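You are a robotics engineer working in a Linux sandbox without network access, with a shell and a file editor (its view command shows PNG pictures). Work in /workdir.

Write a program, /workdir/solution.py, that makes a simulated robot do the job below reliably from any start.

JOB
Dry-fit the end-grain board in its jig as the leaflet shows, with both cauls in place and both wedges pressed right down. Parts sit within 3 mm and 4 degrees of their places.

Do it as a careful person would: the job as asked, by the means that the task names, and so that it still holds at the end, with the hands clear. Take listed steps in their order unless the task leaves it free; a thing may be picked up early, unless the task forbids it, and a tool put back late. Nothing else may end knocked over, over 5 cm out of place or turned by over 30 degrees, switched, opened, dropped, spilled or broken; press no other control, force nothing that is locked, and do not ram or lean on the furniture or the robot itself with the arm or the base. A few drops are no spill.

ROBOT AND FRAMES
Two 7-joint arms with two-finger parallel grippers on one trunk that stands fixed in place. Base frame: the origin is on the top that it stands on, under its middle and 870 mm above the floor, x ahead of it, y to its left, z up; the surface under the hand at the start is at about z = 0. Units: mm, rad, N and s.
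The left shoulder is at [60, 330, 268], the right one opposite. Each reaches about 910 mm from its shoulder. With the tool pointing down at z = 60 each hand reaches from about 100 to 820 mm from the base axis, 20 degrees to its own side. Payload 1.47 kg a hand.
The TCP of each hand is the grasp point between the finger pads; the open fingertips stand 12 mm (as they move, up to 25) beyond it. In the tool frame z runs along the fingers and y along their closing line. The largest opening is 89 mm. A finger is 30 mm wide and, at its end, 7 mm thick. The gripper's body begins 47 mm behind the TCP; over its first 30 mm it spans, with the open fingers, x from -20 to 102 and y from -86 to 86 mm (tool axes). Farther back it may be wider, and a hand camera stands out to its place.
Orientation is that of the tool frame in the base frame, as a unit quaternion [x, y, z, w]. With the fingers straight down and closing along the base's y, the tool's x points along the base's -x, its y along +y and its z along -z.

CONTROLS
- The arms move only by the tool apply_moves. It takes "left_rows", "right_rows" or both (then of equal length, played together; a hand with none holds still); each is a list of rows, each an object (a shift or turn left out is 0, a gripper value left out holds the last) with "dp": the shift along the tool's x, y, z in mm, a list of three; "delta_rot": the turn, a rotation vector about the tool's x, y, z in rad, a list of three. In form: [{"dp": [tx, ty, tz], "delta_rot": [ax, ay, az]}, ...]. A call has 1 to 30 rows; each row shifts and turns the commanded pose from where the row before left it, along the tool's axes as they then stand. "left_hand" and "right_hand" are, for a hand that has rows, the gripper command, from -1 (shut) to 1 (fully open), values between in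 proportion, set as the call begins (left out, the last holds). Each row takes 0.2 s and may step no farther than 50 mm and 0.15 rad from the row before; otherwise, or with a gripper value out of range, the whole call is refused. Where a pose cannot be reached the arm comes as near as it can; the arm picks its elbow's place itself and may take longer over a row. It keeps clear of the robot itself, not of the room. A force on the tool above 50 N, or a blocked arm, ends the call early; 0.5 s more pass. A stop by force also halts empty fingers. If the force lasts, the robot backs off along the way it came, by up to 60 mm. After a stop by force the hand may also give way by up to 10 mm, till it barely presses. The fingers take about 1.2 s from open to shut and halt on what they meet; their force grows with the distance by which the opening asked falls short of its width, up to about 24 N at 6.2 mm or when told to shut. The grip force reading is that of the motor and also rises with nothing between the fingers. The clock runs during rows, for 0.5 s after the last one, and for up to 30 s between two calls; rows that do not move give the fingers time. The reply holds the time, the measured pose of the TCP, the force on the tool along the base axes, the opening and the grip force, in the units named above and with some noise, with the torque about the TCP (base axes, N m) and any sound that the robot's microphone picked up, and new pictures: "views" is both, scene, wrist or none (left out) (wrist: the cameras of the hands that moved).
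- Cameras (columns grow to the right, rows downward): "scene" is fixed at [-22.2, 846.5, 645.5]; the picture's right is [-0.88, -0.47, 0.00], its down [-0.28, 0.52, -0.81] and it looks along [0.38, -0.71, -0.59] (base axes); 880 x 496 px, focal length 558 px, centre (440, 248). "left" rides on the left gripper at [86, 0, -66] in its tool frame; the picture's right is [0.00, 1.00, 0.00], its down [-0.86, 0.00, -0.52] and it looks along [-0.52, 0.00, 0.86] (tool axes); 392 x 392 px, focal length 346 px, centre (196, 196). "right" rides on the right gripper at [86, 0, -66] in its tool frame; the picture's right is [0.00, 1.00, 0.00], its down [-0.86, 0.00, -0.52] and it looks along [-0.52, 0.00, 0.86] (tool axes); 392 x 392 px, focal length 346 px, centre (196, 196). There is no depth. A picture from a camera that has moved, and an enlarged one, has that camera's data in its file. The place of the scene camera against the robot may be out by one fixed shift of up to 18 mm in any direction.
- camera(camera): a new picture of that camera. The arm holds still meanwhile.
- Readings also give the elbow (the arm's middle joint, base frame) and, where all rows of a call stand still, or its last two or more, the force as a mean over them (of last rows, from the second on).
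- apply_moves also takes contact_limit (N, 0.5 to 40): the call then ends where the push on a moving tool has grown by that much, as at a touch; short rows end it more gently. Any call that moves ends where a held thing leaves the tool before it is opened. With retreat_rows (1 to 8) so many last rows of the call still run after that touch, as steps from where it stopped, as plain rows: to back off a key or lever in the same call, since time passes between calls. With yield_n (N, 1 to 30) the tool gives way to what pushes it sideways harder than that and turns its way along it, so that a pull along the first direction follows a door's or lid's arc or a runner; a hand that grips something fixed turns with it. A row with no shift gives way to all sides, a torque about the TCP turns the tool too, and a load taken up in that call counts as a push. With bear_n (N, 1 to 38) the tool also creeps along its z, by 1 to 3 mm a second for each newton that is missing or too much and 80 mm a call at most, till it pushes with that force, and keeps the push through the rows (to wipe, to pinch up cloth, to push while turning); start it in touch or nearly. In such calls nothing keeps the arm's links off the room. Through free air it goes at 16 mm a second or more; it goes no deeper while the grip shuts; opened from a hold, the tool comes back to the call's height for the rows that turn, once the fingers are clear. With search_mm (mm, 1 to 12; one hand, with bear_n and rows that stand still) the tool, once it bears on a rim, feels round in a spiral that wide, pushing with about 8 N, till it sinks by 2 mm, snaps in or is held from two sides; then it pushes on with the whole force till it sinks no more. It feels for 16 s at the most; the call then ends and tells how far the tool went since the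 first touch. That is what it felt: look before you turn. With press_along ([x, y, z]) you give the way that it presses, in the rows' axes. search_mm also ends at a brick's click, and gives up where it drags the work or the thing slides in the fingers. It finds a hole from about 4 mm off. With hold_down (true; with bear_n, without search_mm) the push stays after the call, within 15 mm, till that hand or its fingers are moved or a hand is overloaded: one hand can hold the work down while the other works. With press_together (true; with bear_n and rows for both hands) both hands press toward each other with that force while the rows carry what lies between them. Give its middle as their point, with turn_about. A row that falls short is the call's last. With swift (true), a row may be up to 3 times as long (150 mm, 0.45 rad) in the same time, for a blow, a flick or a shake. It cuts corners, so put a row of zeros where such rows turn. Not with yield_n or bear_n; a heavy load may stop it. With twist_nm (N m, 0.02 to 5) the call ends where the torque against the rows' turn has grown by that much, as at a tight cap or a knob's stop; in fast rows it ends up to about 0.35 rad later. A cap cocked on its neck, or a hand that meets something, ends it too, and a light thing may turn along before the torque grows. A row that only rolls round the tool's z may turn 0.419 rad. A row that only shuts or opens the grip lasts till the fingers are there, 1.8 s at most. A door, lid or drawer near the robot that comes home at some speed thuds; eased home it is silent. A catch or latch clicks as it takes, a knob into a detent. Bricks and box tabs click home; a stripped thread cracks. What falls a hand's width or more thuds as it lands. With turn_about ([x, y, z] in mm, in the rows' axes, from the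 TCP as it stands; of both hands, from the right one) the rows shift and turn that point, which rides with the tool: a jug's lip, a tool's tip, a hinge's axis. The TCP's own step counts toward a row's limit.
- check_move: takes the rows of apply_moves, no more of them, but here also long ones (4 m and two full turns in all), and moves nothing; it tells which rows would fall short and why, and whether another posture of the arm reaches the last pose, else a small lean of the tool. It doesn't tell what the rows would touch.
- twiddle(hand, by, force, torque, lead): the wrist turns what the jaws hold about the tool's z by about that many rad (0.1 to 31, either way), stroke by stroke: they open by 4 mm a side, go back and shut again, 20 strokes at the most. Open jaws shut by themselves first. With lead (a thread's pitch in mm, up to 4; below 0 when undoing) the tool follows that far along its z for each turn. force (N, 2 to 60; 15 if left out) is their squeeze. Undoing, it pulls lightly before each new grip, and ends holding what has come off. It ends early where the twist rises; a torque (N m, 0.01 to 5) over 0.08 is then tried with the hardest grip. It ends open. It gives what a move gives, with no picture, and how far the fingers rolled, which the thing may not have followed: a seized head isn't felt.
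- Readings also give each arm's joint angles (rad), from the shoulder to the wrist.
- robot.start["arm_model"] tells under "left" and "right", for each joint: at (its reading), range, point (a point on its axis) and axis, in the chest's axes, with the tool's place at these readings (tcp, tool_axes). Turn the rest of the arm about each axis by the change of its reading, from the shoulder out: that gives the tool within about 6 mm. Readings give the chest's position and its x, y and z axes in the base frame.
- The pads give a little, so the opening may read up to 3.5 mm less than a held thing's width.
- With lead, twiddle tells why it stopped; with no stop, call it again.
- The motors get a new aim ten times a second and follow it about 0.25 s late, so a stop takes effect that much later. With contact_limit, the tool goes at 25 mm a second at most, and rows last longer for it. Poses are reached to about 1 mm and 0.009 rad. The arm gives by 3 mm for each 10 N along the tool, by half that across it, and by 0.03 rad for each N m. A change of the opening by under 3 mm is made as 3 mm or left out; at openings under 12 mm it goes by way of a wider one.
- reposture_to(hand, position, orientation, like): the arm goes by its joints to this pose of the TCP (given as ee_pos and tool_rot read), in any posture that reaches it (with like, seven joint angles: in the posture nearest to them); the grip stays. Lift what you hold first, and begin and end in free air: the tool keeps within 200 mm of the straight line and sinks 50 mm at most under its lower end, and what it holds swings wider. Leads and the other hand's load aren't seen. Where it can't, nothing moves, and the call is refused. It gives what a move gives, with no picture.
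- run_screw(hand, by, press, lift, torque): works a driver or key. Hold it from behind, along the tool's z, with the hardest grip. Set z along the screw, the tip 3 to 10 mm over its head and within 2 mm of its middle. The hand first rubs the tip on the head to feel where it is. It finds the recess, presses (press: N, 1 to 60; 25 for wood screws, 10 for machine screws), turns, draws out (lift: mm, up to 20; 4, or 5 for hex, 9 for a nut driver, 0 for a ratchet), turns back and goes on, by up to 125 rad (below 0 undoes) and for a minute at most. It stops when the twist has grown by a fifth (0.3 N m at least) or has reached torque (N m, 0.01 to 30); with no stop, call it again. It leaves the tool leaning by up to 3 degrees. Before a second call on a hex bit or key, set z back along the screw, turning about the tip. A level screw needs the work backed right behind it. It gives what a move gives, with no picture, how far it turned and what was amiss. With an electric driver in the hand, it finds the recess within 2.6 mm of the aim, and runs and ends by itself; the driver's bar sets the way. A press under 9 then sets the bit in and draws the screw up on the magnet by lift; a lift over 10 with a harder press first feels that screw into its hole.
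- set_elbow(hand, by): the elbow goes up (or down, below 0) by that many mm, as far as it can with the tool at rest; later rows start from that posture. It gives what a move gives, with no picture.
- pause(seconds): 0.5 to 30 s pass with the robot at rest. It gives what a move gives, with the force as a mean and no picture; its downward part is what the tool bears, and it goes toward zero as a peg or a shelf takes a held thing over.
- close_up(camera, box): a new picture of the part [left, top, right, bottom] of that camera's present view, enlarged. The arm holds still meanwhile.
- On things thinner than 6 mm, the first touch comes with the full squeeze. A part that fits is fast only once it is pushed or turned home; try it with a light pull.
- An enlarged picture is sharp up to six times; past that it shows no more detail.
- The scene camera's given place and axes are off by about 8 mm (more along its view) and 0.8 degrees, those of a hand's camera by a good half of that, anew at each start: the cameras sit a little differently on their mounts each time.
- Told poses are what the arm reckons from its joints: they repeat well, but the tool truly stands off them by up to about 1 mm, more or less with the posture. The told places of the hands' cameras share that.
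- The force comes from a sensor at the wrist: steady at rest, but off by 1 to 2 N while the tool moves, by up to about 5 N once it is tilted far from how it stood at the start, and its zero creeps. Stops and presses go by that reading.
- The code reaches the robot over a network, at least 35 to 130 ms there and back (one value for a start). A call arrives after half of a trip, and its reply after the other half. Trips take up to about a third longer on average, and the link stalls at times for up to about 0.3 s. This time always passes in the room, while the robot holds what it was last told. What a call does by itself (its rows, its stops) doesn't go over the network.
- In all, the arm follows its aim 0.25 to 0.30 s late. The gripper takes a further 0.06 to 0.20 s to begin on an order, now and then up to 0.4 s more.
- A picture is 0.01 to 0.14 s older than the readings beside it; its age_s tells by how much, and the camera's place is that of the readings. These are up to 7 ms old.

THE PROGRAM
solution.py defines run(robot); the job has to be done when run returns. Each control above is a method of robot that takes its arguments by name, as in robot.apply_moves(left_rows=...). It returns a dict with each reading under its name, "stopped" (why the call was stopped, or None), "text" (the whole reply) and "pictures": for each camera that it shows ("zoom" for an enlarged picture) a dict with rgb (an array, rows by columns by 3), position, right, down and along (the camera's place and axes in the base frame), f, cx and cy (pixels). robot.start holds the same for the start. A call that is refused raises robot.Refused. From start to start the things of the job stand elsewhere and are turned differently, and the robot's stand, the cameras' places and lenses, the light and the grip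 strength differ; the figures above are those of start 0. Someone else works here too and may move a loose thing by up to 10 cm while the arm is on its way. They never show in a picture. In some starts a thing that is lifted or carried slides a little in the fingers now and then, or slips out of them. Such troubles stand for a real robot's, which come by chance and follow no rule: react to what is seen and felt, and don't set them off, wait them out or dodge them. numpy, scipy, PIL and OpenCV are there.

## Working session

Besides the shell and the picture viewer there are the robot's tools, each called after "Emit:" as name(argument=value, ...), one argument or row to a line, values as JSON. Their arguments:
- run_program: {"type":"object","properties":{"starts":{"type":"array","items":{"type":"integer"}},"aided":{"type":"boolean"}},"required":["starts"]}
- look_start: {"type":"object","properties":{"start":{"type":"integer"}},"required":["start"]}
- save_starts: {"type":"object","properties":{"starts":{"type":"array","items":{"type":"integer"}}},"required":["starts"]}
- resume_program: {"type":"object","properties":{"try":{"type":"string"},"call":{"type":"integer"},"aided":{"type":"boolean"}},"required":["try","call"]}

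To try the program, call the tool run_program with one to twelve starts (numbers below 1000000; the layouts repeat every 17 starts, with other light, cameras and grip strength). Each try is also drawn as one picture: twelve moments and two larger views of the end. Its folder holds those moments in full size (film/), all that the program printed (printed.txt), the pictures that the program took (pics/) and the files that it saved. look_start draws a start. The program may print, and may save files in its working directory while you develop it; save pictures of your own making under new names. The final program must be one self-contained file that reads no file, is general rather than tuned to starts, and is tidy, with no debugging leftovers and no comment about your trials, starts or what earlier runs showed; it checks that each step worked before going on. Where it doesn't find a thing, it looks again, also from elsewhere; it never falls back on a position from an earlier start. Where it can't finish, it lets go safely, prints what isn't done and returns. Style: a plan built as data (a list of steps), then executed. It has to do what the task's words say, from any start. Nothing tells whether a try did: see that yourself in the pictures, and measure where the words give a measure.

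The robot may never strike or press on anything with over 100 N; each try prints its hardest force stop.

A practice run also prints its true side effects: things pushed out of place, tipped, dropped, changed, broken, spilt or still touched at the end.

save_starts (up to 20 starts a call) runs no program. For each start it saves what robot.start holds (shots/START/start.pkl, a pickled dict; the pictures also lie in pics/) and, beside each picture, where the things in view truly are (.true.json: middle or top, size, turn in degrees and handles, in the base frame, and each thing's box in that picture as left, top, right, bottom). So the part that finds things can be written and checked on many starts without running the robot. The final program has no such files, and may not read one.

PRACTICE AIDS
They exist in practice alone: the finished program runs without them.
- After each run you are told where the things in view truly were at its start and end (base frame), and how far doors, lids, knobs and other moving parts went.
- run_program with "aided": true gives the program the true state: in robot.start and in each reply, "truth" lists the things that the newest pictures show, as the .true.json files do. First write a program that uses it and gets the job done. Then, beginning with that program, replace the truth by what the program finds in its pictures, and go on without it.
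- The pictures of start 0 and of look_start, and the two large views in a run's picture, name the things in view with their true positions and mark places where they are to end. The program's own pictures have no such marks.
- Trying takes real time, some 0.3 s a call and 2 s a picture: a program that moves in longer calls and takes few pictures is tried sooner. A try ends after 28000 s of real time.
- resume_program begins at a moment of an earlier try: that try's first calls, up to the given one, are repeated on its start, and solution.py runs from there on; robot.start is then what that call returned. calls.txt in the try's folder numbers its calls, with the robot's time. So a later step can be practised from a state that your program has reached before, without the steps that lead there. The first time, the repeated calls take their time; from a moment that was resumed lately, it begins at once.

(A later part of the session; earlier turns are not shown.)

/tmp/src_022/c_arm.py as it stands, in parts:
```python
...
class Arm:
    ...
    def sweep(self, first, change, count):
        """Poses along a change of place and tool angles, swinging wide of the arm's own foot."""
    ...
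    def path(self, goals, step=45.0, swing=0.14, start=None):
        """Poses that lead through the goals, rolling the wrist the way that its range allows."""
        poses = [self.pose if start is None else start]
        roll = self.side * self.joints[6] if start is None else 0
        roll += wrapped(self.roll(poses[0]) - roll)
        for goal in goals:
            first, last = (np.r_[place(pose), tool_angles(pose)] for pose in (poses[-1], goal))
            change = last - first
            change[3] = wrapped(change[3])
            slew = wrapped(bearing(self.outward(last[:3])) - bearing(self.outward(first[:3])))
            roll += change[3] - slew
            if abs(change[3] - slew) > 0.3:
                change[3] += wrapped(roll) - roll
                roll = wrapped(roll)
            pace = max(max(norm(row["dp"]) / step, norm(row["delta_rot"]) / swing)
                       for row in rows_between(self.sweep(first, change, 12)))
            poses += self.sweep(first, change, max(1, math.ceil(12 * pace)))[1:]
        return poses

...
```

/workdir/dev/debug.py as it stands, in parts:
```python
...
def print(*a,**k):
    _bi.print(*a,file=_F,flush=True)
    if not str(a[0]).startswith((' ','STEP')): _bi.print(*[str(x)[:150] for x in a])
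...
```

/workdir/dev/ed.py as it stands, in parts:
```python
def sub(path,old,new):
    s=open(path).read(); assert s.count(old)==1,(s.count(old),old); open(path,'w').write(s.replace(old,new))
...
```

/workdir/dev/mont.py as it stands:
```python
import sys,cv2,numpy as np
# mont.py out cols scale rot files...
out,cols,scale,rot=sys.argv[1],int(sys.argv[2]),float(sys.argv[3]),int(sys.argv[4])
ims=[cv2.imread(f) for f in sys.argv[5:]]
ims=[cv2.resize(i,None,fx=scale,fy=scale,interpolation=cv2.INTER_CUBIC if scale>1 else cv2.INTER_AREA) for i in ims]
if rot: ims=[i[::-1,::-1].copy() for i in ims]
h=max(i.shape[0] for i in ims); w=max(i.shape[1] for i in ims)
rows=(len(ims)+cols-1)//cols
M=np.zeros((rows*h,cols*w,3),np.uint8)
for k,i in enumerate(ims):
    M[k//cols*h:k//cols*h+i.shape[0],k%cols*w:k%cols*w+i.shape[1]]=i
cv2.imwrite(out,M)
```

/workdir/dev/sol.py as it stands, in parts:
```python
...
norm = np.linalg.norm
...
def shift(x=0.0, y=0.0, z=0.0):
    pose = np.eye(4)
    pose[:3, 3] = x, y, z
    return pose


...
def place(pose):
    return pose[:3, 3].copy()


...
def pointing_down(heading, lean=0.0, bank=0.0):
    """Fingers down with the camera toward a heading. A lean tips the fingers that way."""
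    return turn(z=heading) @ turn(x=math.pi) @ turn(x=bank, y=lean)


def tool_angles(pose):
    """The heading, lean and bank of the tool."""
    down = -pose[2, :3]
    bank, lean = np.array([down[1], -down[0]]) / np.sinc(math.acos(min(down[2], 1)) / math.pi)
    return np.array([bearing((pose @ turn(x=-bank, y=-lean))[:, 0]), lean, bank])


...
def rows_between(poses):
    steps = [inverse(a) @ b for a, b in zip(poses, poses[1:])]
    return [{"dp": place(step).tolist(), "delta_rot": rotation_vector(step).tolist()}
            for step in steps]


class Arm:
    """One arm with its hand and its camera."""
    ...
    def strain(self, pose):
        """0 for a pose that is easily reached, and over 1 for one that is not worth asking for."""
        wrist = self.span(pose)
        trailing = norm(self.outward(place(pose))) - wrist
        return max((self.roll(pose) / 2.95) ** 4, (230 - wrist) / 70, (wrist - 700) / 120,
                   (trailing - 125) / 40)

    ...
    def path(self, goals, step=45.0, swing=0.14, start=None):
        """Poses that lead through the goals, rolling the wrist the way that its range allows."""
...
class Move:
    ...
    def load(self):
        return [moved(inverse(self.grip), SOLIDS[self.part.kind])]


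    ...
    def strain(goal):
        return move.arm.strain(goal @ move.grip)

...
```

View /tmp/end.png

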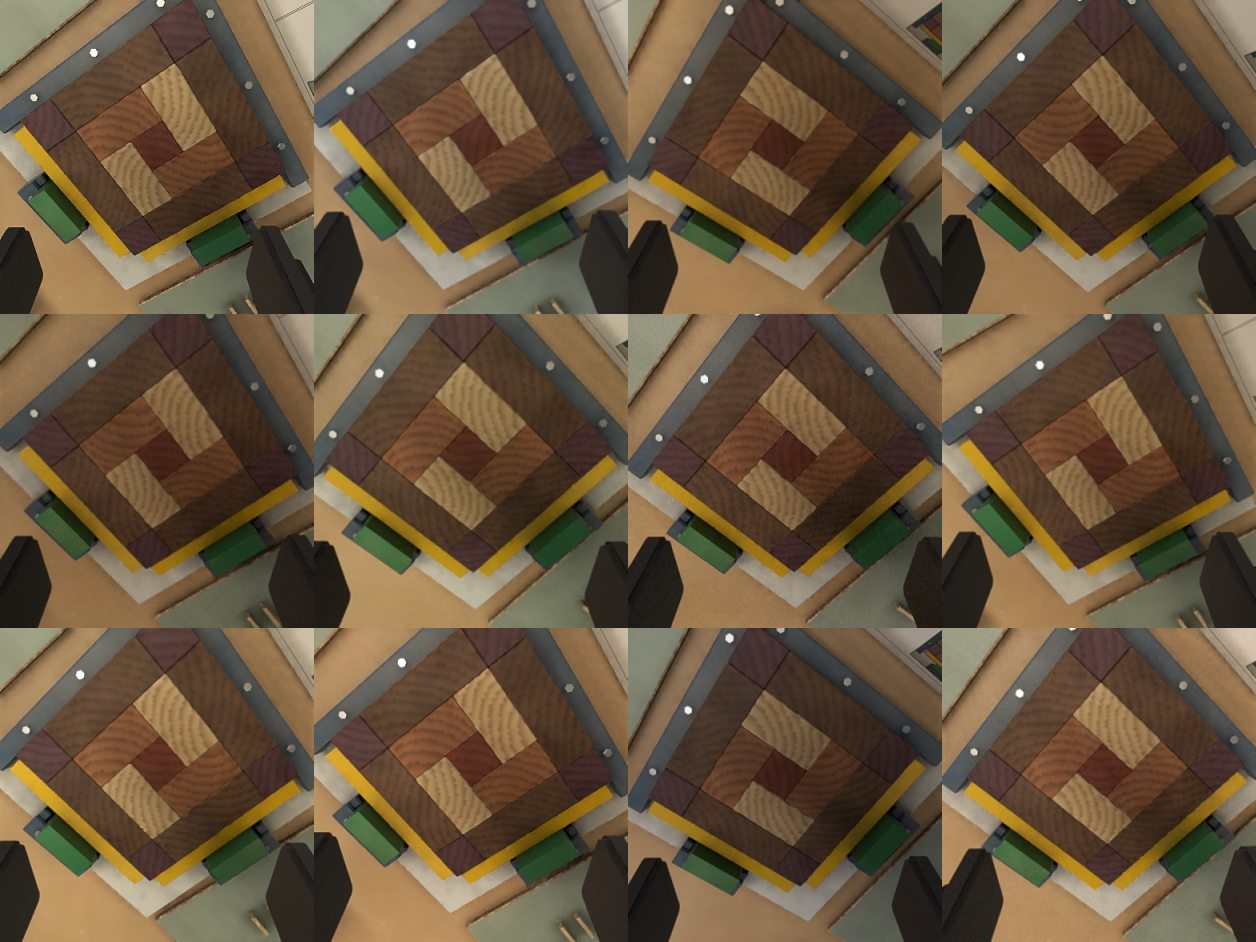

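```bash
cd /workdir; cat dev/fake.py | head -40; cat > dev/t25.py <<'E'
import sys,pickle,glob; sys.path.insert(0,'dev')
from sol import *
class R: pass
r=R(); r.start=pickle.load(open(sorted(glob.glob('shots/*/start.pkl'))[0],'rb'))
arm=Arm(r,'right'); rng=np.random.default_rng(1)
def rp():
    while True:
        p=shift(rng.uniform(120,480),rng.uniform(-600,150),rng.uniform(80,330))@pointing_down(rng.uniform(-3.14,3.14),rng.choice([0,0,.2,-.3,-.52,.3,.7,1.27]))
        if arm.strain(p)<1: return p
bad=0;N=1500;worst=[]
for i in range(N):
    a,b=rp(),rp(); rows=rows_between(arm.path([b],start=a))
    m=max(max(norm(x['dp'])/50,norm(x['delta_rot'])/.15) for x in rows)
    worst.append((m,len(rows)))
    if m>1:
        bad+=1
        if bad<6: print(round(m,2),place(a).round(),tool_angles(a).round(2),place(b).round(),tool_angles(b).round(2),len(rows),max(norm(x['dp']) for x in rows).round())
print(bad,'of',N,'max',max(worst),'longest',max(w[1] for w in worst),'mean rows',np.mean([w[1] for w in worst]))
E
export OMP_NUM_THREADS=1 OPENBLAS_NUM_THREADS=1; python3 dev/t25.py
```

```text
from replay import *
def fake(R,n):
    st=R.states[n]; b=Bench.__new__(Bench); b.arms=[]
    for name,j,L in st['arms']:
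        a=Arm.__new__(Arm); a.name=name; a.side=1 if name=='left' else -1; a.shoulder=np.array([60,330*a.side,268.]); a.jig=j; a.lens=R.lens[name]
        a.rest=shift(330,a.side*500,300)@pointing_down(0)
        a.reading={name+'_tool_rot':[0,1,0,0],name+'_ee_pos':[330,a.side*400,300],name+'_joint angles':[0]*7}
        a.reaches=lambda *g:True
        b.arms.append(a)
        if name==st['arm']: b.arm=a
    b.use=lambda arm:(setattr(b,'arm',arm),arm)[1]
    b.loose=[Part(*p) for p in st['loose']]; b.fitted={PLAN[i]:p for i,p in st['fitted']}; b.home=set(b.fitted); b.held=None; b.setbacks=0; b.variety=np.random.default_rng(0)
    return b
def next_views(R,n,k=3): return [R.view(m) for m in sorted(R.pics) if m>n][:k] if False else [R.view(m) for m in [m for m in sorted(R.pics) if m>n][:k]]
1.06 [ 123. -355.  313.] [ 1.83  1.27 -0.  ] [ 429. -369.  167.] [-1.94 -0.3  -0.  ] 37 53.0
1.09 [465.   3. 196.] [-1.48  0.7  -0.  ] [ 263. -442.  186.] [ 1.38  1.27 -0.  ] 64 55.0
1.17 [ 227. -347.  189.] [-1.27  0.   -0.  ] [ 235. -253.  168.] [ 1.57  1.27 -0.  ] 49 59.0
1.0 [302.  74. 209.] [-1.05  0.2  -0.  ] [ 207. -188.  301.] [ 2.33  1.27 -0.  ] 27 50.0
1.09 [ 230. -511.  241.] [-1.61  1.27 -0.  ] [ 370. -545.  166.] [ 0.99  1.27 -0.  ] 32 55.0
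27 of 1500 max (np.float64(6.948780981163602), 123) longest 127 mean rows 19.146
```

```bash
cd /workdir && python3 - <<'E'
import sys; sys.path.insert(0,'dev')
from ed import *
sub('src/c_arm.py','''rolling the wrist the way that its range allows."""
''','''rolling the wrist the way that its range allows."""
        def rows_needed(sweep):
            rows = rows_between(sweep)
            pace = max(max(norm(row["dp"]) / step, norm(row["delta_rot"]) / swing) for row in rows)
            return max(1, math.ceil(len(rows) * pace))

''')
sub('src/c_arm.py','''            pace = max(max(norm(row["dp"]) / step, norm(row["delta_rot"]) / swing)
                       for row in rows_between(self.sweep(first, change, 12)))
            poses += self.sweep(first, change, max(1, math.ceil(12 * pace)))[1:]
''','''            rough = rows_needed(self.sweep(first, change, 12))
            count = np.clip(rows_needed(self.sweep(first, change, rough)), rough, 2 * rough)
            poses += self.sweep(first, change, count)[1:]
''')
E
./build.sh; awk 'length > 100 {print FILENAME": "FNR": "length}' solution.py
cat >> dev/t25.py <<'E'
rng=np.random.default_rng(1); same=0; over=[]
for i in range(N):
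    a,b=rp(),rp(); P=arm.path([b],start=a); rows=rows_between(P)
    if max(max(norm(x['dp'])/50,norm(x['delta_rot'])/.15) for x in rows)>1:
        over.append((len(rows),len(arm.path([b],160,.8,start=a))-1))
print('still too long (rows, rows in the reach check; >30 is turned down there):',over)
E
export OMP_NUM_THREADS=1 OPENBLAS_NUM_THREADS=1; python3 dev/t25.py; diff <(cat /tmp/src_022/*.py) solution.py; md5sum solution.py
```

```text
5.03 [ 154. -541.  248.] [-2.36  1.27 -0.  ] [ 301. -371.  306.] [ 1.78  1.27 -0.  ] 246 252.0
1.37 [ 236. -193.  106.] [-1.44  0.   -0.  ] [ 162. -235.  302.] [ 1.92  1.27 -0.  ] 204 68.0
1.61 [ 225. -441.  245.] [-1.65  0.7  -0.  ] [ 130. -541.  107.] [ 0.12  1.27 -0.  ] 198 81.0
2.03 [ 226. -379.  108.] [ 0.56  1.27 -0.  ] [ 190. -161.  233.] [-1.48 -0.3  -0.  ] 150 102.0
1.04 [ 309. -340.  283.] [ 1.04  1.27 -0.  ] [ 255. -394.  141.] [-1.86  0.7  -0.  ] 158 52.0
5 of 1500 max (np.float64(5.031752057275188), 246) longest 254 mean rows 19.856666666666666
still too long (rows, rows in the reach check; >30 is turned down there): [(246, 70), (204, 56), (198, 47), (150, 40), (158, 39)]
758a759,763
>         def rows_needed(sweep):
>             rows = rows_between(sweep)
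>             pace = max(max(norm(row["dp"]) / step, norm(row["delta_rot"]) / swing) for row in rows)
>             return max(1, math.ceil(len(rows) * pace))
> 
771,773c776,778
<             pace = max(max(norm(row["dp"]) / step, norm(row["delta_rot"]) / swing)
<                        for row in rows_between(self.sweep(first, change, 12)))
<             poses += self.sweep(first, change, max(1, math.ceil(12 * pace)))[1:]
---
>             rough = rows_needed(self.sweep(first, change, 12))
>             count = np.clip(rows_needed(self.sweep(first, change, rough)), rough, 2 * rough)
>             poses += self.sweep(first, change, count)[1:]
91005af2df21612448a16b3e710942e3  solution.py
```

```bash
cd /workdir && cat src/*.py | cmp - solution.py && md5sum solution.py
```

```text
91005af2df21612448a16b3e710942e3  solution.py
```

Emit:
run_program(
  starts=[1704,3405,5106,6807,8509,10210,11911,13612,15313,17014,34015,51002],
  aided=false,
)

```text
start 1704: the program ran to its end; ended at 904 s after 498 calls; force stops 0; side effects: none; picture: runs/024_start1704/film.png
truly, at the start (base frame, mm): purpleheart end-grain block middle [180.0, 185.0, 23.0], turned -135.0 degrees; walnut end-grain block middle [437.0, 392.0, 23.0], turned 115.0 degrees; purpleheart end-grain block middle [291.0, -226.0, 23.0], turned 36.0 degrees; walnut end-grain block middle [341.0, 366.0, 23.0], turned -93.0 degrees; maple end-grain block middle [272.0, 387.0, 23.0], turned -93.0 degrees; cherry end-grain block middle [267.0, 285.0, 23.0], turned -93.0 degrees; padauk end-grain block middle [195.0, 388.0, 23.0], turned 67.0 degrees; cherry end-grain block middle [177.0, -269.0, 23.0], turned 166.0 degrees; maple end-grain block middle [176.0, 277.0, 23.0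], turned 163.0 degrees; walnut end-grain block middle [405.0, 223.0, 23.0], turned -93.0 degrees; purpleheart end-grain block middle [265.0, 213.0, 23.0], turned -118.0 degrees; walnut end-grain block middle [335.0, 226.0, 23.0], turned -93.0 degrees; purpleheart end-grain block middle [232.0, -406.0, 23.0], turned 73.0 degrees; taped caul middle [370.0, -355.0, 22.0], turned -90.0 degrees; clamping wedge middle [254.0, -296.0, 32.0], turned 9.0 degrees; taped caul middle [425.0, -355.0, 22.0], turned -90.0 degrees
truly, at the end (base frame, mm): purpleheart end-grain block middle [255.0, 40.0, 34.0], turned 180.0 degrees; walnut end-grain block middle [255.0, -32.0, 34.0], turned 90.0 degrees; purpleheart end-grain block middle [399.0, -104.0, 34.0], turned 0.0 degrees; walnut end-grain block middle [327.0, -104.0, 34.0], turned 180.0 degrees; maple end-grain block middle [363.0, -14.0, 34.0], turned 90.0 degrees; cherry end-grain block middle [309.0, 4.0, 34.0], turned 0.0 degrees; padauk end-grain block middle [327.0, -32.0, 34.0], turned -90.0 degrees; cherry end-grain block middle [345.0, -68.0, 34.0], turned 0.0 degrees; maple end-grain block middle [291.0, -50.0, 34.0], turned 90.0 degrees; walnut end-grain block middle [327.0, 40.0, 34.0], turned 0.0 degrees; purpleheart end-grain block middle [399.0, 40.0, 34.0], turned 0.0 degrees; walnut end-grain block middle [399.0, -32.0, 34.0], turned -90.0 degrees; purpleheart end-grain block middle [255.0, -104.0, 34.0], turned 180.0 degrees; taped caul middle [229.0, -32.0, 33.0], turned 90.0 degrees; clamping wedge middle [211.0, -31.0, 43.0], turned -180.0 degrees; taped caul middle [327.0, -130.0, 33.0], turned 0.0 degrees
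The board is dry-fitted, with both cauls in place and both wedges down.

start 3405: the program ran to its end; ended at 886 s after 509 calls; force stops 0; side effects: none; picture: runs/024_start3405/film.png
truly, at the start (base frame, mm): purpleheart end-grain block middle [181.0, 139.0, 23.0], turned -95.0 degrees; walnut end-grain block middle [406.0, 288.0, 23.0], turned -95.0 degrees; purpleheart end-grain block middle [281.0, -384.0, 23.0], turned -96.0 degrees; walnut end-grain block middle [347.0, 344.0, 23.0], turned -113.0 degrees; maple end-grain block middle [268.0, 319.0, 23.0], turned -95.0 degrees; cherry end-grain block middle [259.0, 217.0, 23.0], turned -95.0 degrees; padauk end-grain block middle [194.0, 314.0, 23.0], turned -159.0 degrees; cherry end-grain block middle [196.0, -373.0, 23.0], turned 142.0 degrees; maple end-grain block middle [190.0, 238.0, 23.0], turned -95.0 degrees; walnut end-grain block middle [393.0, 149.0, 23.0], turned -95.0 degrees; purpleheart end-grain block middle [256.0, 102.0, 23.0], turned -161.0 degrees; walnut end-grain block middle [323.0, 155.0, 23.0], turned -95.0 degrees; purpleheart end-grain block middle [223.0, -458.0, 23.0], turned -78.0 degrees; taped caul middle [370.0, -405.0, 22.0], turned -90.0 degrees; clamping wedge middle [307.0, -277.0, 32.0], turned -53.0 degrees; taped caul middle [425.0, -405.0, 22.0], turned -90.0 degrees
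truly, at the end (base frame, mm): purpleheart end-grain block middle [399.0, -154.0, 34.0], turned -90.0 degrees; walnut end-grain block middle [255.0, -82.0, 34.0], turned -90.0 degrees; purpleheart end-grain block middle [255.0, -10.0, 34.0], turned 90.0 degrees; walnut end-grain block middle [327.0, -154.0, 34.0], turned -180.0 degrees; maple end-grain block middle [363.0, -64.0, 34.0], turned -90.0 degrees; cherry end-grain block middle [309.0, -46.0, 34.0], turned 0.0 degrees; padauk end-grain block middle [327.0, -82.0, 34.0], turned 90.0 degrees; cherry end-grain block middle [345.0, -118.0, 34.0], turned 180.0 degrees; maple end-grain block middle [291.0, -100.0, 34.0], turned -90.0 degrees; walnut end-grain block middle [399.0, -82.0, 34.0], turned -90.0 degrees; purpleheart end-grain block middle [399.0, -10.0, 34.0], turned 180.0 degrees; walnut end-grain block middle [327.0, -10.0, 34.0], turned 0.0 degrees; purpleheart end-grain block middle [255.0, -154.0, 34.0], turned -90.0 degrees; taped caul middle [327.0, -180.0, 33.0], turned 0.0 degrees; clamping wedge middle [211.0, -81.0, 43.0], turned 180.0 degrees; taped caul middle [229.0, -82.0, 33.0], turned 90.0 degrees
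The board is dry-fitted, with both cauls in place and both wedges down.

start 5106: the program ran to its end; ended at 891 s after 496 calls; force stops 0; side effects: none; picture: runs/024_start5106/film.png
truly, at the start (base frame, mm): purpleheart end-grain block middle [216.0, 169.0, 23.0], turned 3.0 degrees; walnut end-grain block middle [409.0, 333.0, 23.0], turned -87.0 degrees; purpleheart end-grain block middle [241.0, -234.0, 23.0], turned 156.0 degrees; walnut end-grain block middle [339.0, 328.0, 23.0], turned -87.0 degrees; maple end-grain block middle [268.0, 342.0, 23.0], turned -87.0 degrees; cherry end-grain block middle [275.0, 239.0, 23.0], turned -87.0 degrees; padauk end-grain block middle [182.0, 382.0, 23.0], turned 107.0 degrees; cherry end-grain block middle [261.0, -368.0, 23.0], turned 17.0 degrees; maple end-grain block middle [192.0, 248.0, 23.0], turned 0.0 degrees; walnut end-grain block middle [418.0, 193.0, 23.0], turned -87.0 degrees; purpleheart end-grain block middle [281.0, 141.0, 23.0], turned 70.0 degrees; walnut end-grain block middle [348.0, 189.0, 23.0], turned -87.0 degrees; purpleheart end-grain block middle [231.0, -453.0, 23.0], turned 18.0 degrees; taped caul middle [370.0, -355.0, 22.0], turned -90.0 degrees; clamping wedge middle [290.0, -295.0, 32.0], turned -180.0 degrees; taped caul middle [425.0, -355.0, 22.0], turned -90.0 degrees
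truly, at the end (base frame, mm): purpleheart end-grain block middle [399.0, -104.0, 34.0], turned 0.0 degrees; walnut end-grain block middle [327.0, -104.0, 34.0], turned 0.0 degrees; purpleheart end-grain block middle [255.0, -104.0, 34.0], turned -90.0 degrees; walnut end-grain block middle [255.0, -32.0, 34.0], turned -90.0 degrees; maple end-grain block middle [363.0, -14.0, 34.0], turned -90.0 degrees; cherry end-grain block middle [309.0, 4.0, 34.0], turned 0.0 degrees; padauk end-grain block middle [327.0, -32.0, 34.0], turned 0.0 degrees; cherry end-grain block middle [345.0, -68.0, 34.0], turned 0.0 degrees; maple end-grain block middle [291.0, -50.0, 34.0], turned -90.0 degrees; walnut end-grain block middle [399.0, -32.0, 34.0], turned -90.0 degrees; purpleheart end-grain block middle [399.0, 40.0, 34.0], turned 90.0 degrees; walnut end-grain block middle [327.0, 40.0, 34.0], turned 0.0 degrees; purpleheart end-grain block middle [255.0, 40.0, 34.0], turned 90.0 degrees; taped caul middle [229.0, -33.0, 33.0], turned 90.0 degrees; clamping wedge middle [327.0, -148.0, 43.0], turned -90.0 degrees; taped caul middle [326.0, -130.0, 33.0], turned 0.0 degrees
The board is dry-fitted, with both cauls in place and both wedges down.

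start 6807: the program ran to its end; ended at 955 s after 545 calls; force stops 0; side effects: none; picture: runs/024_start6807/film.png
truly, at the start (base frame, mm): purpleheart end-grain block middle [210.0, 205.0, 23.0], turned -90.0 degrees; walnut end-grain block middle [445.0, 396.0, 23.0], turned -15.0 degrees; purpleheart end-grain block middle [309.0, -171.0, 23.0], turned 109.0 degrees; walnut end-grain block middle [339.0, 410.0, 23.0], turned 83.0 degrees; maple end-grain block middle [280.0, 393.0, 23.0], turned -90.0 degrees; cherry end-grain block middle [282.0, 277.0, 23.0], turned -91.0 degrees; padauk end-grain block middle [194.0, 429.0, 23.0], turned 15.0 degrees; cherry end-grain block middle [230.0, -281.0, 23.0], turned 95.0 degrees; maple end-grain block middle [210.0, 305.0, 23.0], turned -90.0 degrees; walnut end-grain block middle [420.0, 235.0, 23.0], turned -90.0 degrees; purpleheart end-grain block middle [280.0, 205.0, 23.0], turned -90.0 degrees; walnut end-grain block middle [350.0, 235.0, 23.0], turned -90.0 degrees; purpleheart end-grain block middle [227.0, -391.0, 23.0], turned 124.0 degrees; taped caul middle [370.0, -305.0, 22.0], turned -90.0 degrees; clamping wedge middle [290.0, -245.0, 32.0], turned 180.0 degrees; taped caul middle [425.0, -305.0, 22.0], turned -90.0 degrees
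truly, at the end (base frame, mm): purpleheart end-grain block middle [255.0, 90.0, 34.0], turned -180.0 degrees; walnut end-grain block middle [255.0, 18.0, 34.0], turned -90.0 degrees; purpleheart end-grain block middle [399.0, -54.0, 34.0], turned 90.0 degrees; walnut end-grain block middle [327.0, -54.0, 34.0], turned 0.0 degrees; maple end-grain block middle [363.0, 36.0, 34.0], turned -90.0 degrees; cherry end-grain block middle [309.0, 54.0, 34.0], turned 0.0 degrees; padauk end-grain block middle [327.0, 18.0, 34.0], turned -90.0 degrees; cherry end-grain block middle [345.0, -18.0, 34.0], turned 180.0 degrees; maple end-grain block middle [291.0, 0.0, 34.0], turned 90.0 degrees; walnut end-grain block middle [399.0, 18.0, 34.0], turned -90.0 degrees; purpleheart end-grain block middle [399.0, 90.0, 34.0], turned 0.0 degrees; walnut end-grain block middle [327.0, 90.0, 34.0], turned 0.0 degrees; purpleheart end-grain block middle [255.0, -54.0, 34.0], turned 0.0 degrees; taped caul middle [229.0, 18.0, 33.0], turned -90.0 degrees; clamping wedge middle [211.0, 18.0, 43.0], turned -180.0 degrees; taped caul middle [327.0, -80.0, 33.0], turned -180.0 degrees
Looking again: stopped in row 1 (left hand): the held thing left the tool; the commanded pose is now the measured one
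The board is dry-fitted, with both cauls in place and both wedges down.

start 8509: the program ran to its end; ended at 1314 s after 602 calls; force stops 0; side effects: none; picture: runs/024_start8509/film.png
truly, at the start (base frame, mm): purpleheart end-grain block middle [180.0, 280.0, 23.0], turned -82.0 degrees; walnut end-grain block middle [450.0, 442.0, 23.0], turned -57.0 degrees; purpleheart end-grain block middle [266.0, -268.0, 23.0], turned 52.0 degrees; walnut end-grain block middle [350.0, 425.0, 23.0], turned -90.0 degrees; maple end-grain block middle [258.0, 480.0, 23.0], turned -5.0 degrees; cherry end-grain block middle [280.0, 340.0, 23.0], turned -90.0 degrees; padauk end-grain block middle [178.0, 438.0, 23.0], turned 147.0 degrees; cherry end-grain block middle [184.0, -228.0, 23.0], turned 36.0 degrees; maple end-grain block middle [210.0, 355.0, 23.0], turned -90.0 degrees; walnut end-grain block middle [420.0, 285.0, 23.0], turned -90.0 degrees; purpleheart end-grain block middle [286.0, 270.0, 23.0], turned -2.0 degrees; walnut end-grain block middle [350.0, 285.0, 23.0], turned -90.0 degrees; purpleheart end-grain block middle [242.0, -329.0, 23.0], turned -104.0 degrees; taped caul middle [370.0, -255.0, 22.0], turned -90.0 degrees; clamping wedge middle [267.0, -177.0, 32.0], turned -45.0 degrees; taped caul middle [425.0, -255.0, 22.0], turned -90.0 degrees
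truly, at the end (base frame, mm): purpleheart end-grain block middle [255.0, -4.0, 34.0], turned 180.0 degrees; walnut end-grain block middle [255.0, 68.0, 34.0], turned -90.0 degrees; purpleheart end-grain block middle [399.0, -4.0, 34.0], turned 0.0 degrees; walnut end-grain block middle [399.0, 68.0, 34.0], turned 90.0 degrees; maple end-grain block middle [363.0, 86.0, 34.0], turned -90.0 degrees; cherry end-grain block middle [309.0, 104.0, 34.0], turned 0.0 degrees; padauk end-grain block middle [327.0, 68.0, 34.0], turned 0.0 degrees; cherry end-grain block middle [345.0, 32.0, 34.0], turned 0.0 degrees; maple end-grain block middle [291.0, 50.0, 34.0], turned -90.0 degrees; walnut end-grain block middle [327.0, 140.0, 34.0], turned 0.0 degrees; purpleheart end-grain block middle [399.0, 140.0, 34.0], turned 90.0 degrees; walnut end-grain block middle [327.0, -4.0, 34.0], turned 0.0 degrees; purpleheart end-grain block middle [255.0, 140.0, 34.0], turned 0.0 degrees; taped caul middle [328.0, -30.0, 33.0], turned 180.0 degrees; clamping wedge middle [328.0, -48.0, 43.0], turned -90.0 degrees; taped caul middle [229.0, 67.0, 33.0], turned -90.0 degrees
Looking again: the left arm fell short
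Looking again: stopped in row 8 (right hand): the held thing left the tool; the commanded pose is now the measured one
The board is dry-fitted, with both cauls in place and both wedges down.

start 10210: the program ran to its end; ended at 907 s after 527 calls; force stops 0; side effects: none; picture: runs/024_start10210/film.png
truly, at the start (base frame, mm): purpleheart end-grain block middle [182.0, 218.0, 23.0], turned -14.0 degrees; walnut end-grain block middle [420.0, 325.0, 23.0], turned -90.0 degrees; purpleheart end-grain block middle [271.0, -234.0, 23.0], turned 158.0 degrees; walnut end-grain block middle [336.0, 377.0, 23.0], turned 87.0 degrees; maple end-grain block middle [280.0, 343.0, 23.0], turned -90.0 degrees; cherry end-grain block middle [278.0, 227.0, 23.0], turned 22.0 degrees; padauk end-grain block middle [183.0, 355.0, 23.0], turned 62.0 degrees; cherry end-grain block middle [189.0, -334.0, 23.0], turned 165.0 degrees; maple end-grain block middle [198.0, 293.0, 23.0], turned 175.0 degrees; walnut end-grain block middle [420.0, 185.0, 23.0], turned -90.0 degrees; purpleheart end-grain block middle [280.0, 118.0, 23.0], turned 32.0 degrees; walnut end-grain block middle [350.0, 185.0, 23.0], turned -90.0 degrees; purpleheart end-grain block middle [200.0, -443.0, 23.0], turned -123.0 degrees; taped caul middle [370.0, -355.0, 22.0], turned -90.0 degrees; clamping wedge middle [296.0, -326.0, 32.0], turned 114.0 degrees; taped caul middle [425.0, -355.0, 22.0], turned -90.0 degrees
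truly, at the end (base frame, mm): purpleheart end-grain block middle [255.0, 40.0, 34.0], turned -90.0 degrees; walnut end-grain block middle [255.0, -32.0, 34.0], turned -90.0 degrees; purpleheart end-grain block middle [399.0, -104.0, 34.0], turned 90.0 degrees; walnut end-grain block middle [327.0, -104.0, 34.0], turned 0.0 degrees; maple end-grain block middle [363.0, -14.0, 34.0], turned -90.0 degrees; cherry end-grain block middle [309.0, 4.0, 34.0], turned 0.0 degrees; padauk end-grain block middle [327.0, -32.0, 34.0], turned -90.0 degrees; cherry end-grain block middle [345.0, -68.0, 34.0], turned 180.0 degrees; maple end-grain block middle [291.0, -50.0, 34.0], turned 90.0 degrees; walnut end-grain block middle [327.0, 40.0, 34.0], turned 0.0 degrees; purpleheart end-grain block middle [399.0, 40.0, 34.0], turned 90.0 degrees; walnut end-grain block middle [399.0, -32.0, 34.0], turned -90.0 degrees; purpleheart end-grain block middle [255.0, -104.0, 34.0], turned 90.0 degrees; taped caul middle [229.0, -32.0, 33.0], turned 90.0 degrees; clamping wedge middle [328.0, -148.0, 43.0], turned -90.0 degrees; taped caul middle [327.0, -130.0, 33.0], turned 0.0 degrees
Looking again: the fingers missed the purpleheart
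The board is dry-fitted, with both cauls in place and both wedges down.

start 11911: the program ran to its end; ended at 905 s after 502 calls; force stops 0; side effects: none; picture: runs/024_start11911/film.png
truly, at the start (base frame, mm): purpleheart end-grain block middle [177.0, 214.0, 23.0], turned 84.0 degrees; walnut end-grain block middle [402.0, 407.0, 23.0], turned -87.0 degrees; purpleheart end-grain block middle [182.0, -190.0, 23.0], turned 138.0 degrees; walnut end-grain block middle [332.0, 403.0, 23.0], turned -87.0 degrees; cherry end-grain block middle [267.0, 314.0, 23.0], turned -87.0 degrees; cherry end-grain block middle [210.0, -285.0, 23.0], turned -90.0 degrees; maple end-grain block middle [196.0, 326.0, 23.0], turned -87.0 degrees; walnut end-grain block middle [429.0, 279.0, 23.0], turned -83.0 degrees; purpleheart end-grain block middle [272.0, 243.0, 23.0], turned -174.0 degrees; walnut end-grain block middle [340.0, 263.0, 23.0], turned -87.0 degrees; purpleheart end-grain block middle [207.0, -397.0, 23.0], turned -60.0 degrees; taped caul middle [370.0, -305.0, 22.0], turned -90.0 degrees; clamping wedge middle [297.0, -180.0, 32.0], turned 55.0 degrees; taped caul middle [448.0, -325.0, 22.0], turned 85.0 degrees; clamping wedge middle [324.0, -378.0, 32.0], turned 14.0 degrees; filler tub middle [660.0, 350.0, 92.0], turned -130.0 degrees
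truly, at the end (base frame, mm): purpleheart end-grain block middle [399.0, -54.0, 34.0], turned 0.0 degrees; walnut end-grain block middle [327.0, 90.0, 34.0], turned 180.0 degrees; purpleheart end-grain block middle [255.0, -54.0, 34.0], turned -90.0 degrees; walnut end-grain block middle [327.0, -54.0, 34.0], turned -180.0 degrees; maple end-grain block middle [363.0, 36.0, 34.0], turned 90.0 degrees; cherry end-grain block middle [309.0, 54.0, 34.0], turned 0.0 degrees; padauk end-grain block middle [327.0, 18.0, 34.0], turned 90.0 degrees; cherry end-grain block middle [345.0, -18.0, 34.0], turned 180.0 degrees; maple end-grain block middle [291.0, 0.0, 34.0], turned 90.0 degrees; walnut end-grain block middle [255.0, 18.0, 34.0], turned -90.0 degrees; purpleheart end-grain block middle [399.0, 90.0, 34.0], turned -90.0 degrees; walnut end-grain block middle [399.0, 18.0, 34.0], turned -90.0 degrees; purpleheart end-grain block middle [255.0, 90.0, 34.0], turned 90.0 degrees; taped caul middle [326.0, -80.0, 33.0], turned -180.0 degrees; clamping wedge middle [328.0, -98.0, 43.0], turned -90.0 degrees; taped caul middle [229.0, 16.0, 33.0], turned 90.0 degrees
The board is dry-fitted, with both cauls in place and both wedges down.

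start 13612: the program ran to its end; ended at 965 s after 558 calls; force stops 0; side effects: none; picture: runs/024_start13612/film.png
truly, at the start (base frame, mm): purpleheart end-grain block middle [205.0, 272.0, 23.0], turned -19.0 degrees; walnut end-grain block middle [407.0, 484.0, 23.0], turned 101.0 degrees; purpleheart end-grain block middle [204.0, -119.0, 23.0], turned 70.0 degrees; walnut end-grain block middle [278.0, 462.0, 23.0], turned -79.0 degrees; cherry end-grain block middle [270.0, 332.0, 23.0], turned -89.0 degrees; padauk end-grain block middle [404.0, 391.0, 23.0], turned 2.0 degrees; cherry end-grain block middle [244.0, -196.0, 23.0], turned 93.0 degrees; maple end-grain block middle [193.0, 403.0, 23.0], turned 90.0 degrees; walnut end-grain block middle [410.0, 278.0, 23.0], turned -89.0 degrees; purpleheart end-grain block middle [271.0, 247.0, 23.0], turned -89.0 degrees; walnut end-grain block middle [340.0, 277.0, 23.0], turned -89.0 degrees; purpleheart end-grain block middle [187.0, -339.0, 23.0], turned -161.0 degrees; taped caul middle [370.0, -255.0, 22.0], turned -90.0 degrees; clamping wedge middle [290.0, -195.0, 32.0], turned -180.0 degrees; taped caul middle [449.0, -216.0, 22.0], turned 111.0 degrees; clamping wedge middle [290.0, -305.0, 32.0], turned -180.0 degrees
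truly, at the end (base frame, mm): purpleheart end-grain block middle [255.0, 140.0, 34.0], turned -90.0 degrees; walnut end-grain block middle [327.0, 140.0, 34.0], turned 0.0 degrees; purpleheart end-grain block middle [399.0, -4.0, 34.0], turned 0.0 degrees; walnut end-grain block middle [399.0, 68.0, 34.0], turned 90.0 degrees; maple end-grain block middle [291.0, 50.0, 34.0], turned 90.0 degrees; cherry end-grain block middle [309.0, 104.0, 34.0], turned 0.0 degrees; padauk end-grain block middle [327.0, 68.0, 34.0], turned 0.0 degrees; cherry end-grain block middle [345.0, 32.0, 34.0], turned 180.0 degrees; maple end-grain block middle [363.0, 86.0, 34.0], turned -90.0 degrees; walnut end-grain block middle [255.0, 68.0, 34.0], turned -90.0 degrees; purpleheart end-grain block middle [399.0, 140.0, 34.0], turned -90.0 degrees; walnut end-grain block middle [327.0, -4.0, 34.0], turned 0.0 degrees; purpleheart end-grain block middle [255.0, -4.0, 34.0], turned 0.0 degrees; taped caul middle [327.0, -30.0, 33.0], turned -180.0 degrees; clamping wedge middle [211.0, 69.0, 43.0], turned -180.0 degrees; taped caul middle [229.0, 68.0, 33.0], turned -90.0 degrees
Looking again: stopped in row 6 (left hand): the held thing left the tool; the commanded pose is now the measured one
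Looking again: the maple is not where it was seen
Looking again: stopped in row 7 (left hand): the held thing left the tool; the commanded pose is now the measured one
The board is dry-fitted, with both cauls in place and both wedges down.

start 15313: the program ran to its end; ended at 951 s after 564 calls; force stops 0; side effects: none; picture: runs/024_start15313/film.png
truly, at the start (base frame, mm): purpleheart end-grain block middle [191.0, 248.0, 23.0], turned 116.0 degrees; walnut end-grain block middle [407.0, 424.0, 23.0], turned -85.0 degrees; walnut end-grain block middle [337.0, 419.0, 23.0], turned -85.0 degrees; maple end-grain block middle [266.0, 431.0, 23.0], turned -85.0 degrees; cherry end-grain block middle [274.0, 329.0, 23.0], turned -85.0 degrees; padauk end-grain block middle [209.0, 478.0, 23.0], turned 176.0 degrees; maple end-grain block middle [203.0, 338.0, 23.0], turned -85.0 degrees; walnut end-grain block middle [418.0, 285.0, 23.0], turned -85.0 degrees; purpleheart end-grain block middle [291.0, 237.0, 23.0], turned 9.0 degrees; walnut end-grain block middle [348.0, 279.0, 23.0], turned -85.0 degrees; purpleheart end-grain block middle [216.0, -343.0, 23.0], turned -9.0 degrees; taped caul middle [353.0, -250.0, 22.0], turned -89.0 degrees; taped caul middle [432.0, -251.0, 22.0], turned -92.0 degrees; clamping wedge middle [283.0, -347.0, 32.0], turned 74.0 degrees; filler tub middle [660.0, 400.0, 92.0], turned -130.0 degrees; glue bottle middle [520.0, 700.0, 89.0], turned -70.0 degrees
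truly, at the end (base frame, mm): purpleheart end-grain block middle [255.0, 140.0, 34.0], turned 90.0 degrees; walnut end-grain block middle [255.0, 68.0, 34.0], turned 90.0 degrees; walnut end-grain block middle [327.0, 140.0, 34.0], turned 180.0 degrees; maple end-grain block middle [363.0, 86.0, 34.0], turned 90.0 degrees; cherry end-grain block middle [309.0, 104.0, 34.0], turned 0.0 degrees; padauk end-grain block middle [327.0, 68.0, 34.0], turned 90.0 degrees; cherry end-grain block middle [345.0, 32.0, 34.0], turned 0.0 degrees; maple end-grain block middle [291.0, 50.0, 34.0], turned -90.0 degrees; walnut end-grain block middle [327.0, -4.0, 34.0], turned 0.0 degrees; purpleheart end-grain block middle [399.0, 140.0, 34.0], turned 0.0 degrees; walnut end-grain block middle [399.0, 68.0, 34.0], turned -90.0 degrees; taped caul middle [229.0, 67.0, 33.0], turned -90.0 degrees; wooden mallet middle [348.0, -460.0, 20.0], turned -88.0 degrees; filler tub middle [660.0, 400.0, 92.0], turned -130.0 degrees; glue bottle middle [520.0, 700.0, 89.0], turned -70.0 degrees; first end-grain parts board middle [308.0, 346.0, 5.0], turned -85.0 degrees
Looking again: stopped in row 16 (left hand): the held thing left the tool; the commanded pose is now the measured one
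The board is dry-fitted, with both cauls in place and both wedges down.

start 17014: the program ran to its end; ended at 857 s after 496 calls; force stops 0; side effects: none; picture: runs/024_start17014/film.png
truly, at the start (base frame, mm): purpleheart end-grain block middle [184.0, 29.0, 23.0], turned 3.0 degrees; walnut end-grain block middle [437.0, 295.0, 23.0], turned 155.0 degrees; purpleheart end-grain block middle [315.0, -322.0, 23.0], turned -73.0 degrees; walnut end-grain block middle [349.0, 240.0, 23.0], turned -89.0 degrees; maple end-grain block middle [191.0, 187.0, 23.0], turned -118.0 degrees; cherry end-grain block middle [280.0, 154.0, 23.0], turned -89.0 degrees; padauk end-grain block middle [184.0, 275.0, 23.0], turned -16.0 degrees; cherry end-grain block middle [200.0, -432.0, 23.0], turned -30.0 degrees; maple end-grain block middle [192.0, 108.0, 23.0], turned 9.0 degrees; walnut end-grain block middle [421.0, 102.0, 23.0], turned -89.0 degrees; purpleheart end-grain block middle [282.0, 69.0, 23.0], turned -89.0 degrees; walnut end-grain block middle [351.0, 100.0, 23.0], turned -89.0 degrees; purpleheart end-grain block middle [176.0, -501.0, 23.0], turned -175.0 degrees; taped caul middle [370.0, -455.0, 22.0], turned -90.0 degrees; clamping wedge middle [248.0, -364.0, 32.0], turned -121.0 degrees; taped caul middle [425.0, -455.0, 22.0], turned -90.0 degrees
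truly, at the end (base frame, mm): purpleheart end-grain block middle [399.0, -204.0, 34.0], turned 0.0 degrees; walnut end-grain block middle [255.0, -132.0, 34.0], turned 90.0 degrees; purpleheart end-grain block middle [255.0, -60.0, 34.0], turned 0.0 degrees; walnut end-grain block middle [327.0, -60.0, 34.0], turned 0.0 degrees; maple end-grain block middle [363.0, -114.0, 34.0], turned -90.0 degrees; cherry end-grain block middle [309.0, -96.0, 34.0], turned 0.0 degrees; padauk end-grain block middle [327.0, -132.0, 34.0], turned -90.0 degrees; cherry end-grain block middle [345.0, -168.0, 34.0], turned 0.0 degrees; maple end-grain block middle [291.0, -150.0, 34.0], turned -90.0 degrees; walnut end-grain block middle [327.0, -204.0, 34.0], turned 0.0 degrees; purpleheart end-grain block middle [399.0, -60.0, 34.0], turned -90.0 degrees; walnut end-grain block middle [399.0, -132.0, 34.0], turned -90.0 degrees; purpleheart end-grain block middle [255.0, -204.0, 34.0], turned -90.0 degrees; taped caul middle [326.0, -230.0, 33.0], turned 0.0 degrees; clamping wedge middle [211.0, -132.0, 43.0], turned -180.0 degrees; taped caul middle [229.0, -132.0, 33.0], turned 90.0 degrees
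The board is dry-fitted, with both cauls in place and both wedges down.

start 34015: the program ran to its end; ended at 1107 s after 621 calls; force stops 0; side effects: none; picture: runs/024_start34015/film.png
truly, at the start (base frame, mm): purpleheart end-grain block middle [205.0, 149.0, 23.0], turned -90.0 degrees; walnut end-grain block middle [416.0, 318.0, 23.0], turned -90.0 degrees; purpleheart end-grain block middle [213.0, -216.0, 23.0], turned -76.0 degrees; walnut end-grain block middle [346.0, 318.0, 23.0], turned -90.0 degrees; maple end-grain block middle [276.0, 336.0, 23.0], turned -90.0 degrees; cherry end-grain block middle [276.0, 249.0, 23.0], turned -174.0 degrees; cherry end-grain block middle [210.0, -335.0, 23.0], turned -90.0 degrees; maple end-grain block middle [205.0, 249.0, 23.0], turned -90.0 degrees; walnut end-grain block middle [415.0, 178.0, 23.0], turned -90.0 degrees; purpleheart end-grain block middle [267.0, 123.0, 23.0], turned -153.0 degrees; walnut end-grain block middle [345.0, 178.0, 23.0], turned -90.0 degrees; purpleheart end-grain block middle [291.0, -461.0, 23.0], turned -16.0 degrees; taped caul middle [371.0, -355.0, 22.0], turned -90.0 degrees; clamping wedge middle [290.0, -295.0, 32.0], turned 180.0 degrees; taped caul middle [425.0, -355.0, 22.0], turned -90.0 degrees; clamping wedge middle [337.0, -375.0, 19.0], turned 1.0 degrees
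truly, at the end (base frame, mm): purpleheart end-grain block middle [399.0, -104.0, 34.0], turned -90.0 degrees; walnut end-grain block middle [327.0, -104.0, 34.0], turned 0.0 degrees; purpleheart end-grain block middle [255.0, -104.0, 34.0], turned 0.0 degrees; walnut end-grain block middle [255.0, -32.0, 34.0], turned -90.0 degrees; maple end-grain block middle [363.0, -14.0, 34.0], turned -90.0 degrees; cherry end-grain block middle [309.0, 4.0, 34.0], turned 180.0 degrees; padauk end-grain block middle [327.0, -32.0, 34.0], turned 0.0 degrees; cherry end-grain block middle [345.0, -68.0, 34.0], turned 0.0 degrees; maple end-grain block middle [291.0, -50.0, 34.0], turned -90.0 degrees; walnut end-grain block middle [327.0, 40.0, 34.0], turned 0.0 degrees; purpleheart end-grain block middle [399.0, 40.0, 34.0], turned -90.0 degrees; walnut end-grain block middle [399.0, -32.0, 34.0], turned -90.0 degrees; purpleheart end-grain block middle [255.0, 40.0, 34.0], turned 90.0 degrees; taped caul middle [229.0, -32.0, 33.0], turned -90.0 degrees; clamping wedge middle [328.0, -148.0, 43.0], turned -90.0 degrees; taped caul middle [326.0, -130.0, 33.0], turned 0.0 degrees
The board is dry-fitted, with both cauls in place and both wedges down.

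start 51002: the program ran to its end; ended at 989 s after 544 calls; force stops 0; side effects: none; picture: runs/024_start51002/film.png
truly, at the start (base frame, mm): purpleheart end-grain block middle [206.0, 199.0, 23.0], turned -155.0 degrees; walnut end-grain block middle [418.0, 314.0, 23.0], turned -94.0 degrees; purpleheart end-grain block middle [247.0, -221.0, 23.0], turned 61.0 degrees; walnut end-grain block middle [348.0, 318.0, 23.0], turned -94.0 degrees; maple end-grain block middle [273.0, 377.0, 23.0], turned 90.0 degrees; cherry end-grain block middle [273.0, 238.0, 23.0], turned -94.0 degrees; padauk end-grain block middle [211.0, 363.0, 23.0], turned -94.0 degrees; cherry end-grain block middle [230.0, -313.0, 23.0], turned -67.0 degrees; maple end-grain block middle [193.0, 283.0, 23.0], turned -95.0 degrees; walnut end-grain block middle [409.0, 174.0, 23.0], turned -94.0 degrees; purpleheart end-grain block middle [278.0, 128.0, 23.0], turned 44.0 degrees; walnut end-grain block middle [339.0, 178.0, 23.0], turned -94.0 degrees; purpleheart end-grain block middle [214.0, -409.0, 23.0], turned 98.0 degrees; taped caul middle [369.0, -319.0, 22.0], turned -94.0 degrees; clamping wedge middle [291.0, -280.0, 32.0], turned 177.0 degrees; taped caul middle [422.0, -347.0, 22.0], turned -93.0 degrees
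truly, at the end (base frame, mm): purpleheart end-grain block middle [399.0, -104.0, 34.0], turned 180.0 degrees; walnut end-grain block middle [327.0, -104.0, 34.0], turned 180.0 degrees; purpleheart end-grain block middle [255.0, 40.0, 34.0], turned 180.0 degrees; walnut end-grain block middle [255.0, -32.0, 34.0], turned 90.0 degrees; maple end-grain block middle [363.0, -14.0, 34.0], turned 90.0 degrees; cherry end-grain block middle [309.0, 4.0, 34.0], turned 0.0 degrees; padauk end-grain block middle [327.0, -32.0, 34.0], turned -180.0 degrees; cherry end-grain block middle [345.0, -68.0, 34.0], turned 0.0 degrees; maple end-grain block middle [291.0, -50.0, 34.0], turned 90.0 degrees; walnut end-grain block middle [327.0, 40.0, 34.0], turned 0.0 degrees; purpleheart end-grain block middle [399.0, 40.0, 34.0], turned 0.0 degrees; walnut end-grain block middle [399.0, -32.0, 34.0], turned -90.0 degrees; purpleheart end-grain block middle [255.0, -104.0, 34.0], turned 90.0 degrees; taped caul middle [229.0, -33.0, 33.0], turned -90.0 degrees; clamping wedge middle [211.0, -32.0, 43.0], turned -180.0 degrees; taped caul middle [326.0, -130.0, 33.0], turned -180.0 degrees
Looking again: stopped in row 5 (left hand): the held thing left the tool; the commanded pose is now the measured one
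The board is dry-fitted, with both cauls in place and both wedges down.
```

```bash
cd /workdir; export OMP_NUM_THREADS=1 OPENBLAS_NUM_THREADS=1; python3 dev/measure.py 024; md5sum solution.py runs/024_start1704/solution.py; cat runs/024_*/printed.txt | grep "Looking again" | sed -E 's/stopped in row [0-9]+ \((left|right) hand\)//' | sort | uniq -c
```

```text
1704 purp -1.4,-1.0,+0.0 0.4d | caul -1.2,+0.4,+0.0 0.4d | caul -0.9,-0.5,+0.0 0.4d | wedg -1.4,+1.0,+0.4 0.8d | wedg +0.1,-0.7,+0.2 0.4d
3405 purp -1.5,-0.8,+0.0 0.2d | caul -0.4,+0.7,+0.0 0.2d | caul -0.8,-1.2,+0.0 0.3d | wedg -1.4,+0.7,-0.2 0.2d | wedg +0.4,-1.4,-0.5 0.8d
5106 purp -0.3,-1.1,+0.0 0.3d | caul +0.5,+0.1,+0.0 0.5d | caul +0.7,+0.7,+0.0 0.3d | wedg -0.5,+1.1,+0.1 1.1d | wedg +1.6,+0.6,-0.9 0.5d
6807 purp -0.7,-1.1,+0.0 0.2d | caul -0.2,+0.2,+0.0 0.2d | caul -0.2,-0.8,+0.0 0.1d | wedg -0.9,+1.1,-0.6 0.5d | wedg +0.8,-0.4,+0.5 0.5d
8509 purp -0.7,-1.6,+0.0 0.3d | caul -0.9,+0.1,+0.0 0.8d | caul -0.2,-0.1,+0.0 0.3d | wedg -1.2,+1.0,-0.5 0.4d | wedg +1.9,+0.4,-1.4 0.4d
10210 purp -1.5,-1.2,+0.0 0.0d | caul -0.3,+0.2,+0.0 0.3d | caul -0.7,-0.3,+0.0 0.2d | wedg -1.9,+0.3,+0.6 0.7d | wedg +0.6,-0.1,-0.3 0.7d
11911 purp -1.8,-1.3,+0.0 0.0d | caul +0.1,+0.0,+0.0 0.4d | caul -1.3,+1.1,+0.0 0.2d | wedg -1.8,+1.0,+0.5 1.4d | wedg +0.4,-0.3,-1.6 0.8d
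13612 purp -0.9,-1.7,+0.0 0.3d | caul -0.6,-0.3,+0.0 0.3d | caul -0.2,-0.5,+0.0 0.2d | wedg +0.5,+0.5,-0.0 1.0d | wedg +0.6,-1.3,+0.1 0.5d
15313 purp -0.6,-1.2,+0.0 0.4d | caul +0.3,+0.2,+0.0 0.3d | caul -0.2,+0.4,+0.0 0.3d | wedg -0.7,+1.4,-1.4 0.6d | wedg +1.2,+0.6,-0.8 0.4d
17014 purp -1.3,-1.4,+0.0 0.2d | caul +0.6,-0.3,+0.0 0.1d | caul -0.4,-0.8,+0.0 0.2d | wedg -0.6,+0.3,+0.3 0.4d | wedg +0.1,-0.2,+1.0 0.7d
91005af2df21612448a16b3e710942e3  solution.py
91005af2df21612448a16b3e710942e3  runs/024_start1704/solution.py
      6 Looking again: : the held thing left the tool; the commanded pose is now the measured one
      1 Looking again: the fingers missed the purpleheart
      1 Looking again: the left arm fell short
      1 Looking again: the maple is not where it was seenTraceback (most recent call last):
  File "/workdir/dev/measure.py", line 15, in <module>
    jig=calibrate(V,find_jig(V[0]))
  File "/workdir/dev/sol.py", line 480, in calibrate
    return adjust(views, JIG_RAILS, "rail", pose_of, spread, (14, 10, 6, 3, 2, 2), per_edge=16)
  File "/workdir/dev/sol.py", line 376, in adjust
    pose = pose_of(guess * spread)
  File "/workdir/dev/sol.py", line 477, in pose_of
    return rough @ shift(*d[7:10]) @ turn(z=d[10])
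           ~~~~~~^~~~~~~~~~~~~~~~~
ValueError: matmul: Input operand 0 does not have enough dimensions (has 0, gufunc core with signature (n?,k),(k,m?)->(n?,m?) requires 1)
```

View /tmp/end.png

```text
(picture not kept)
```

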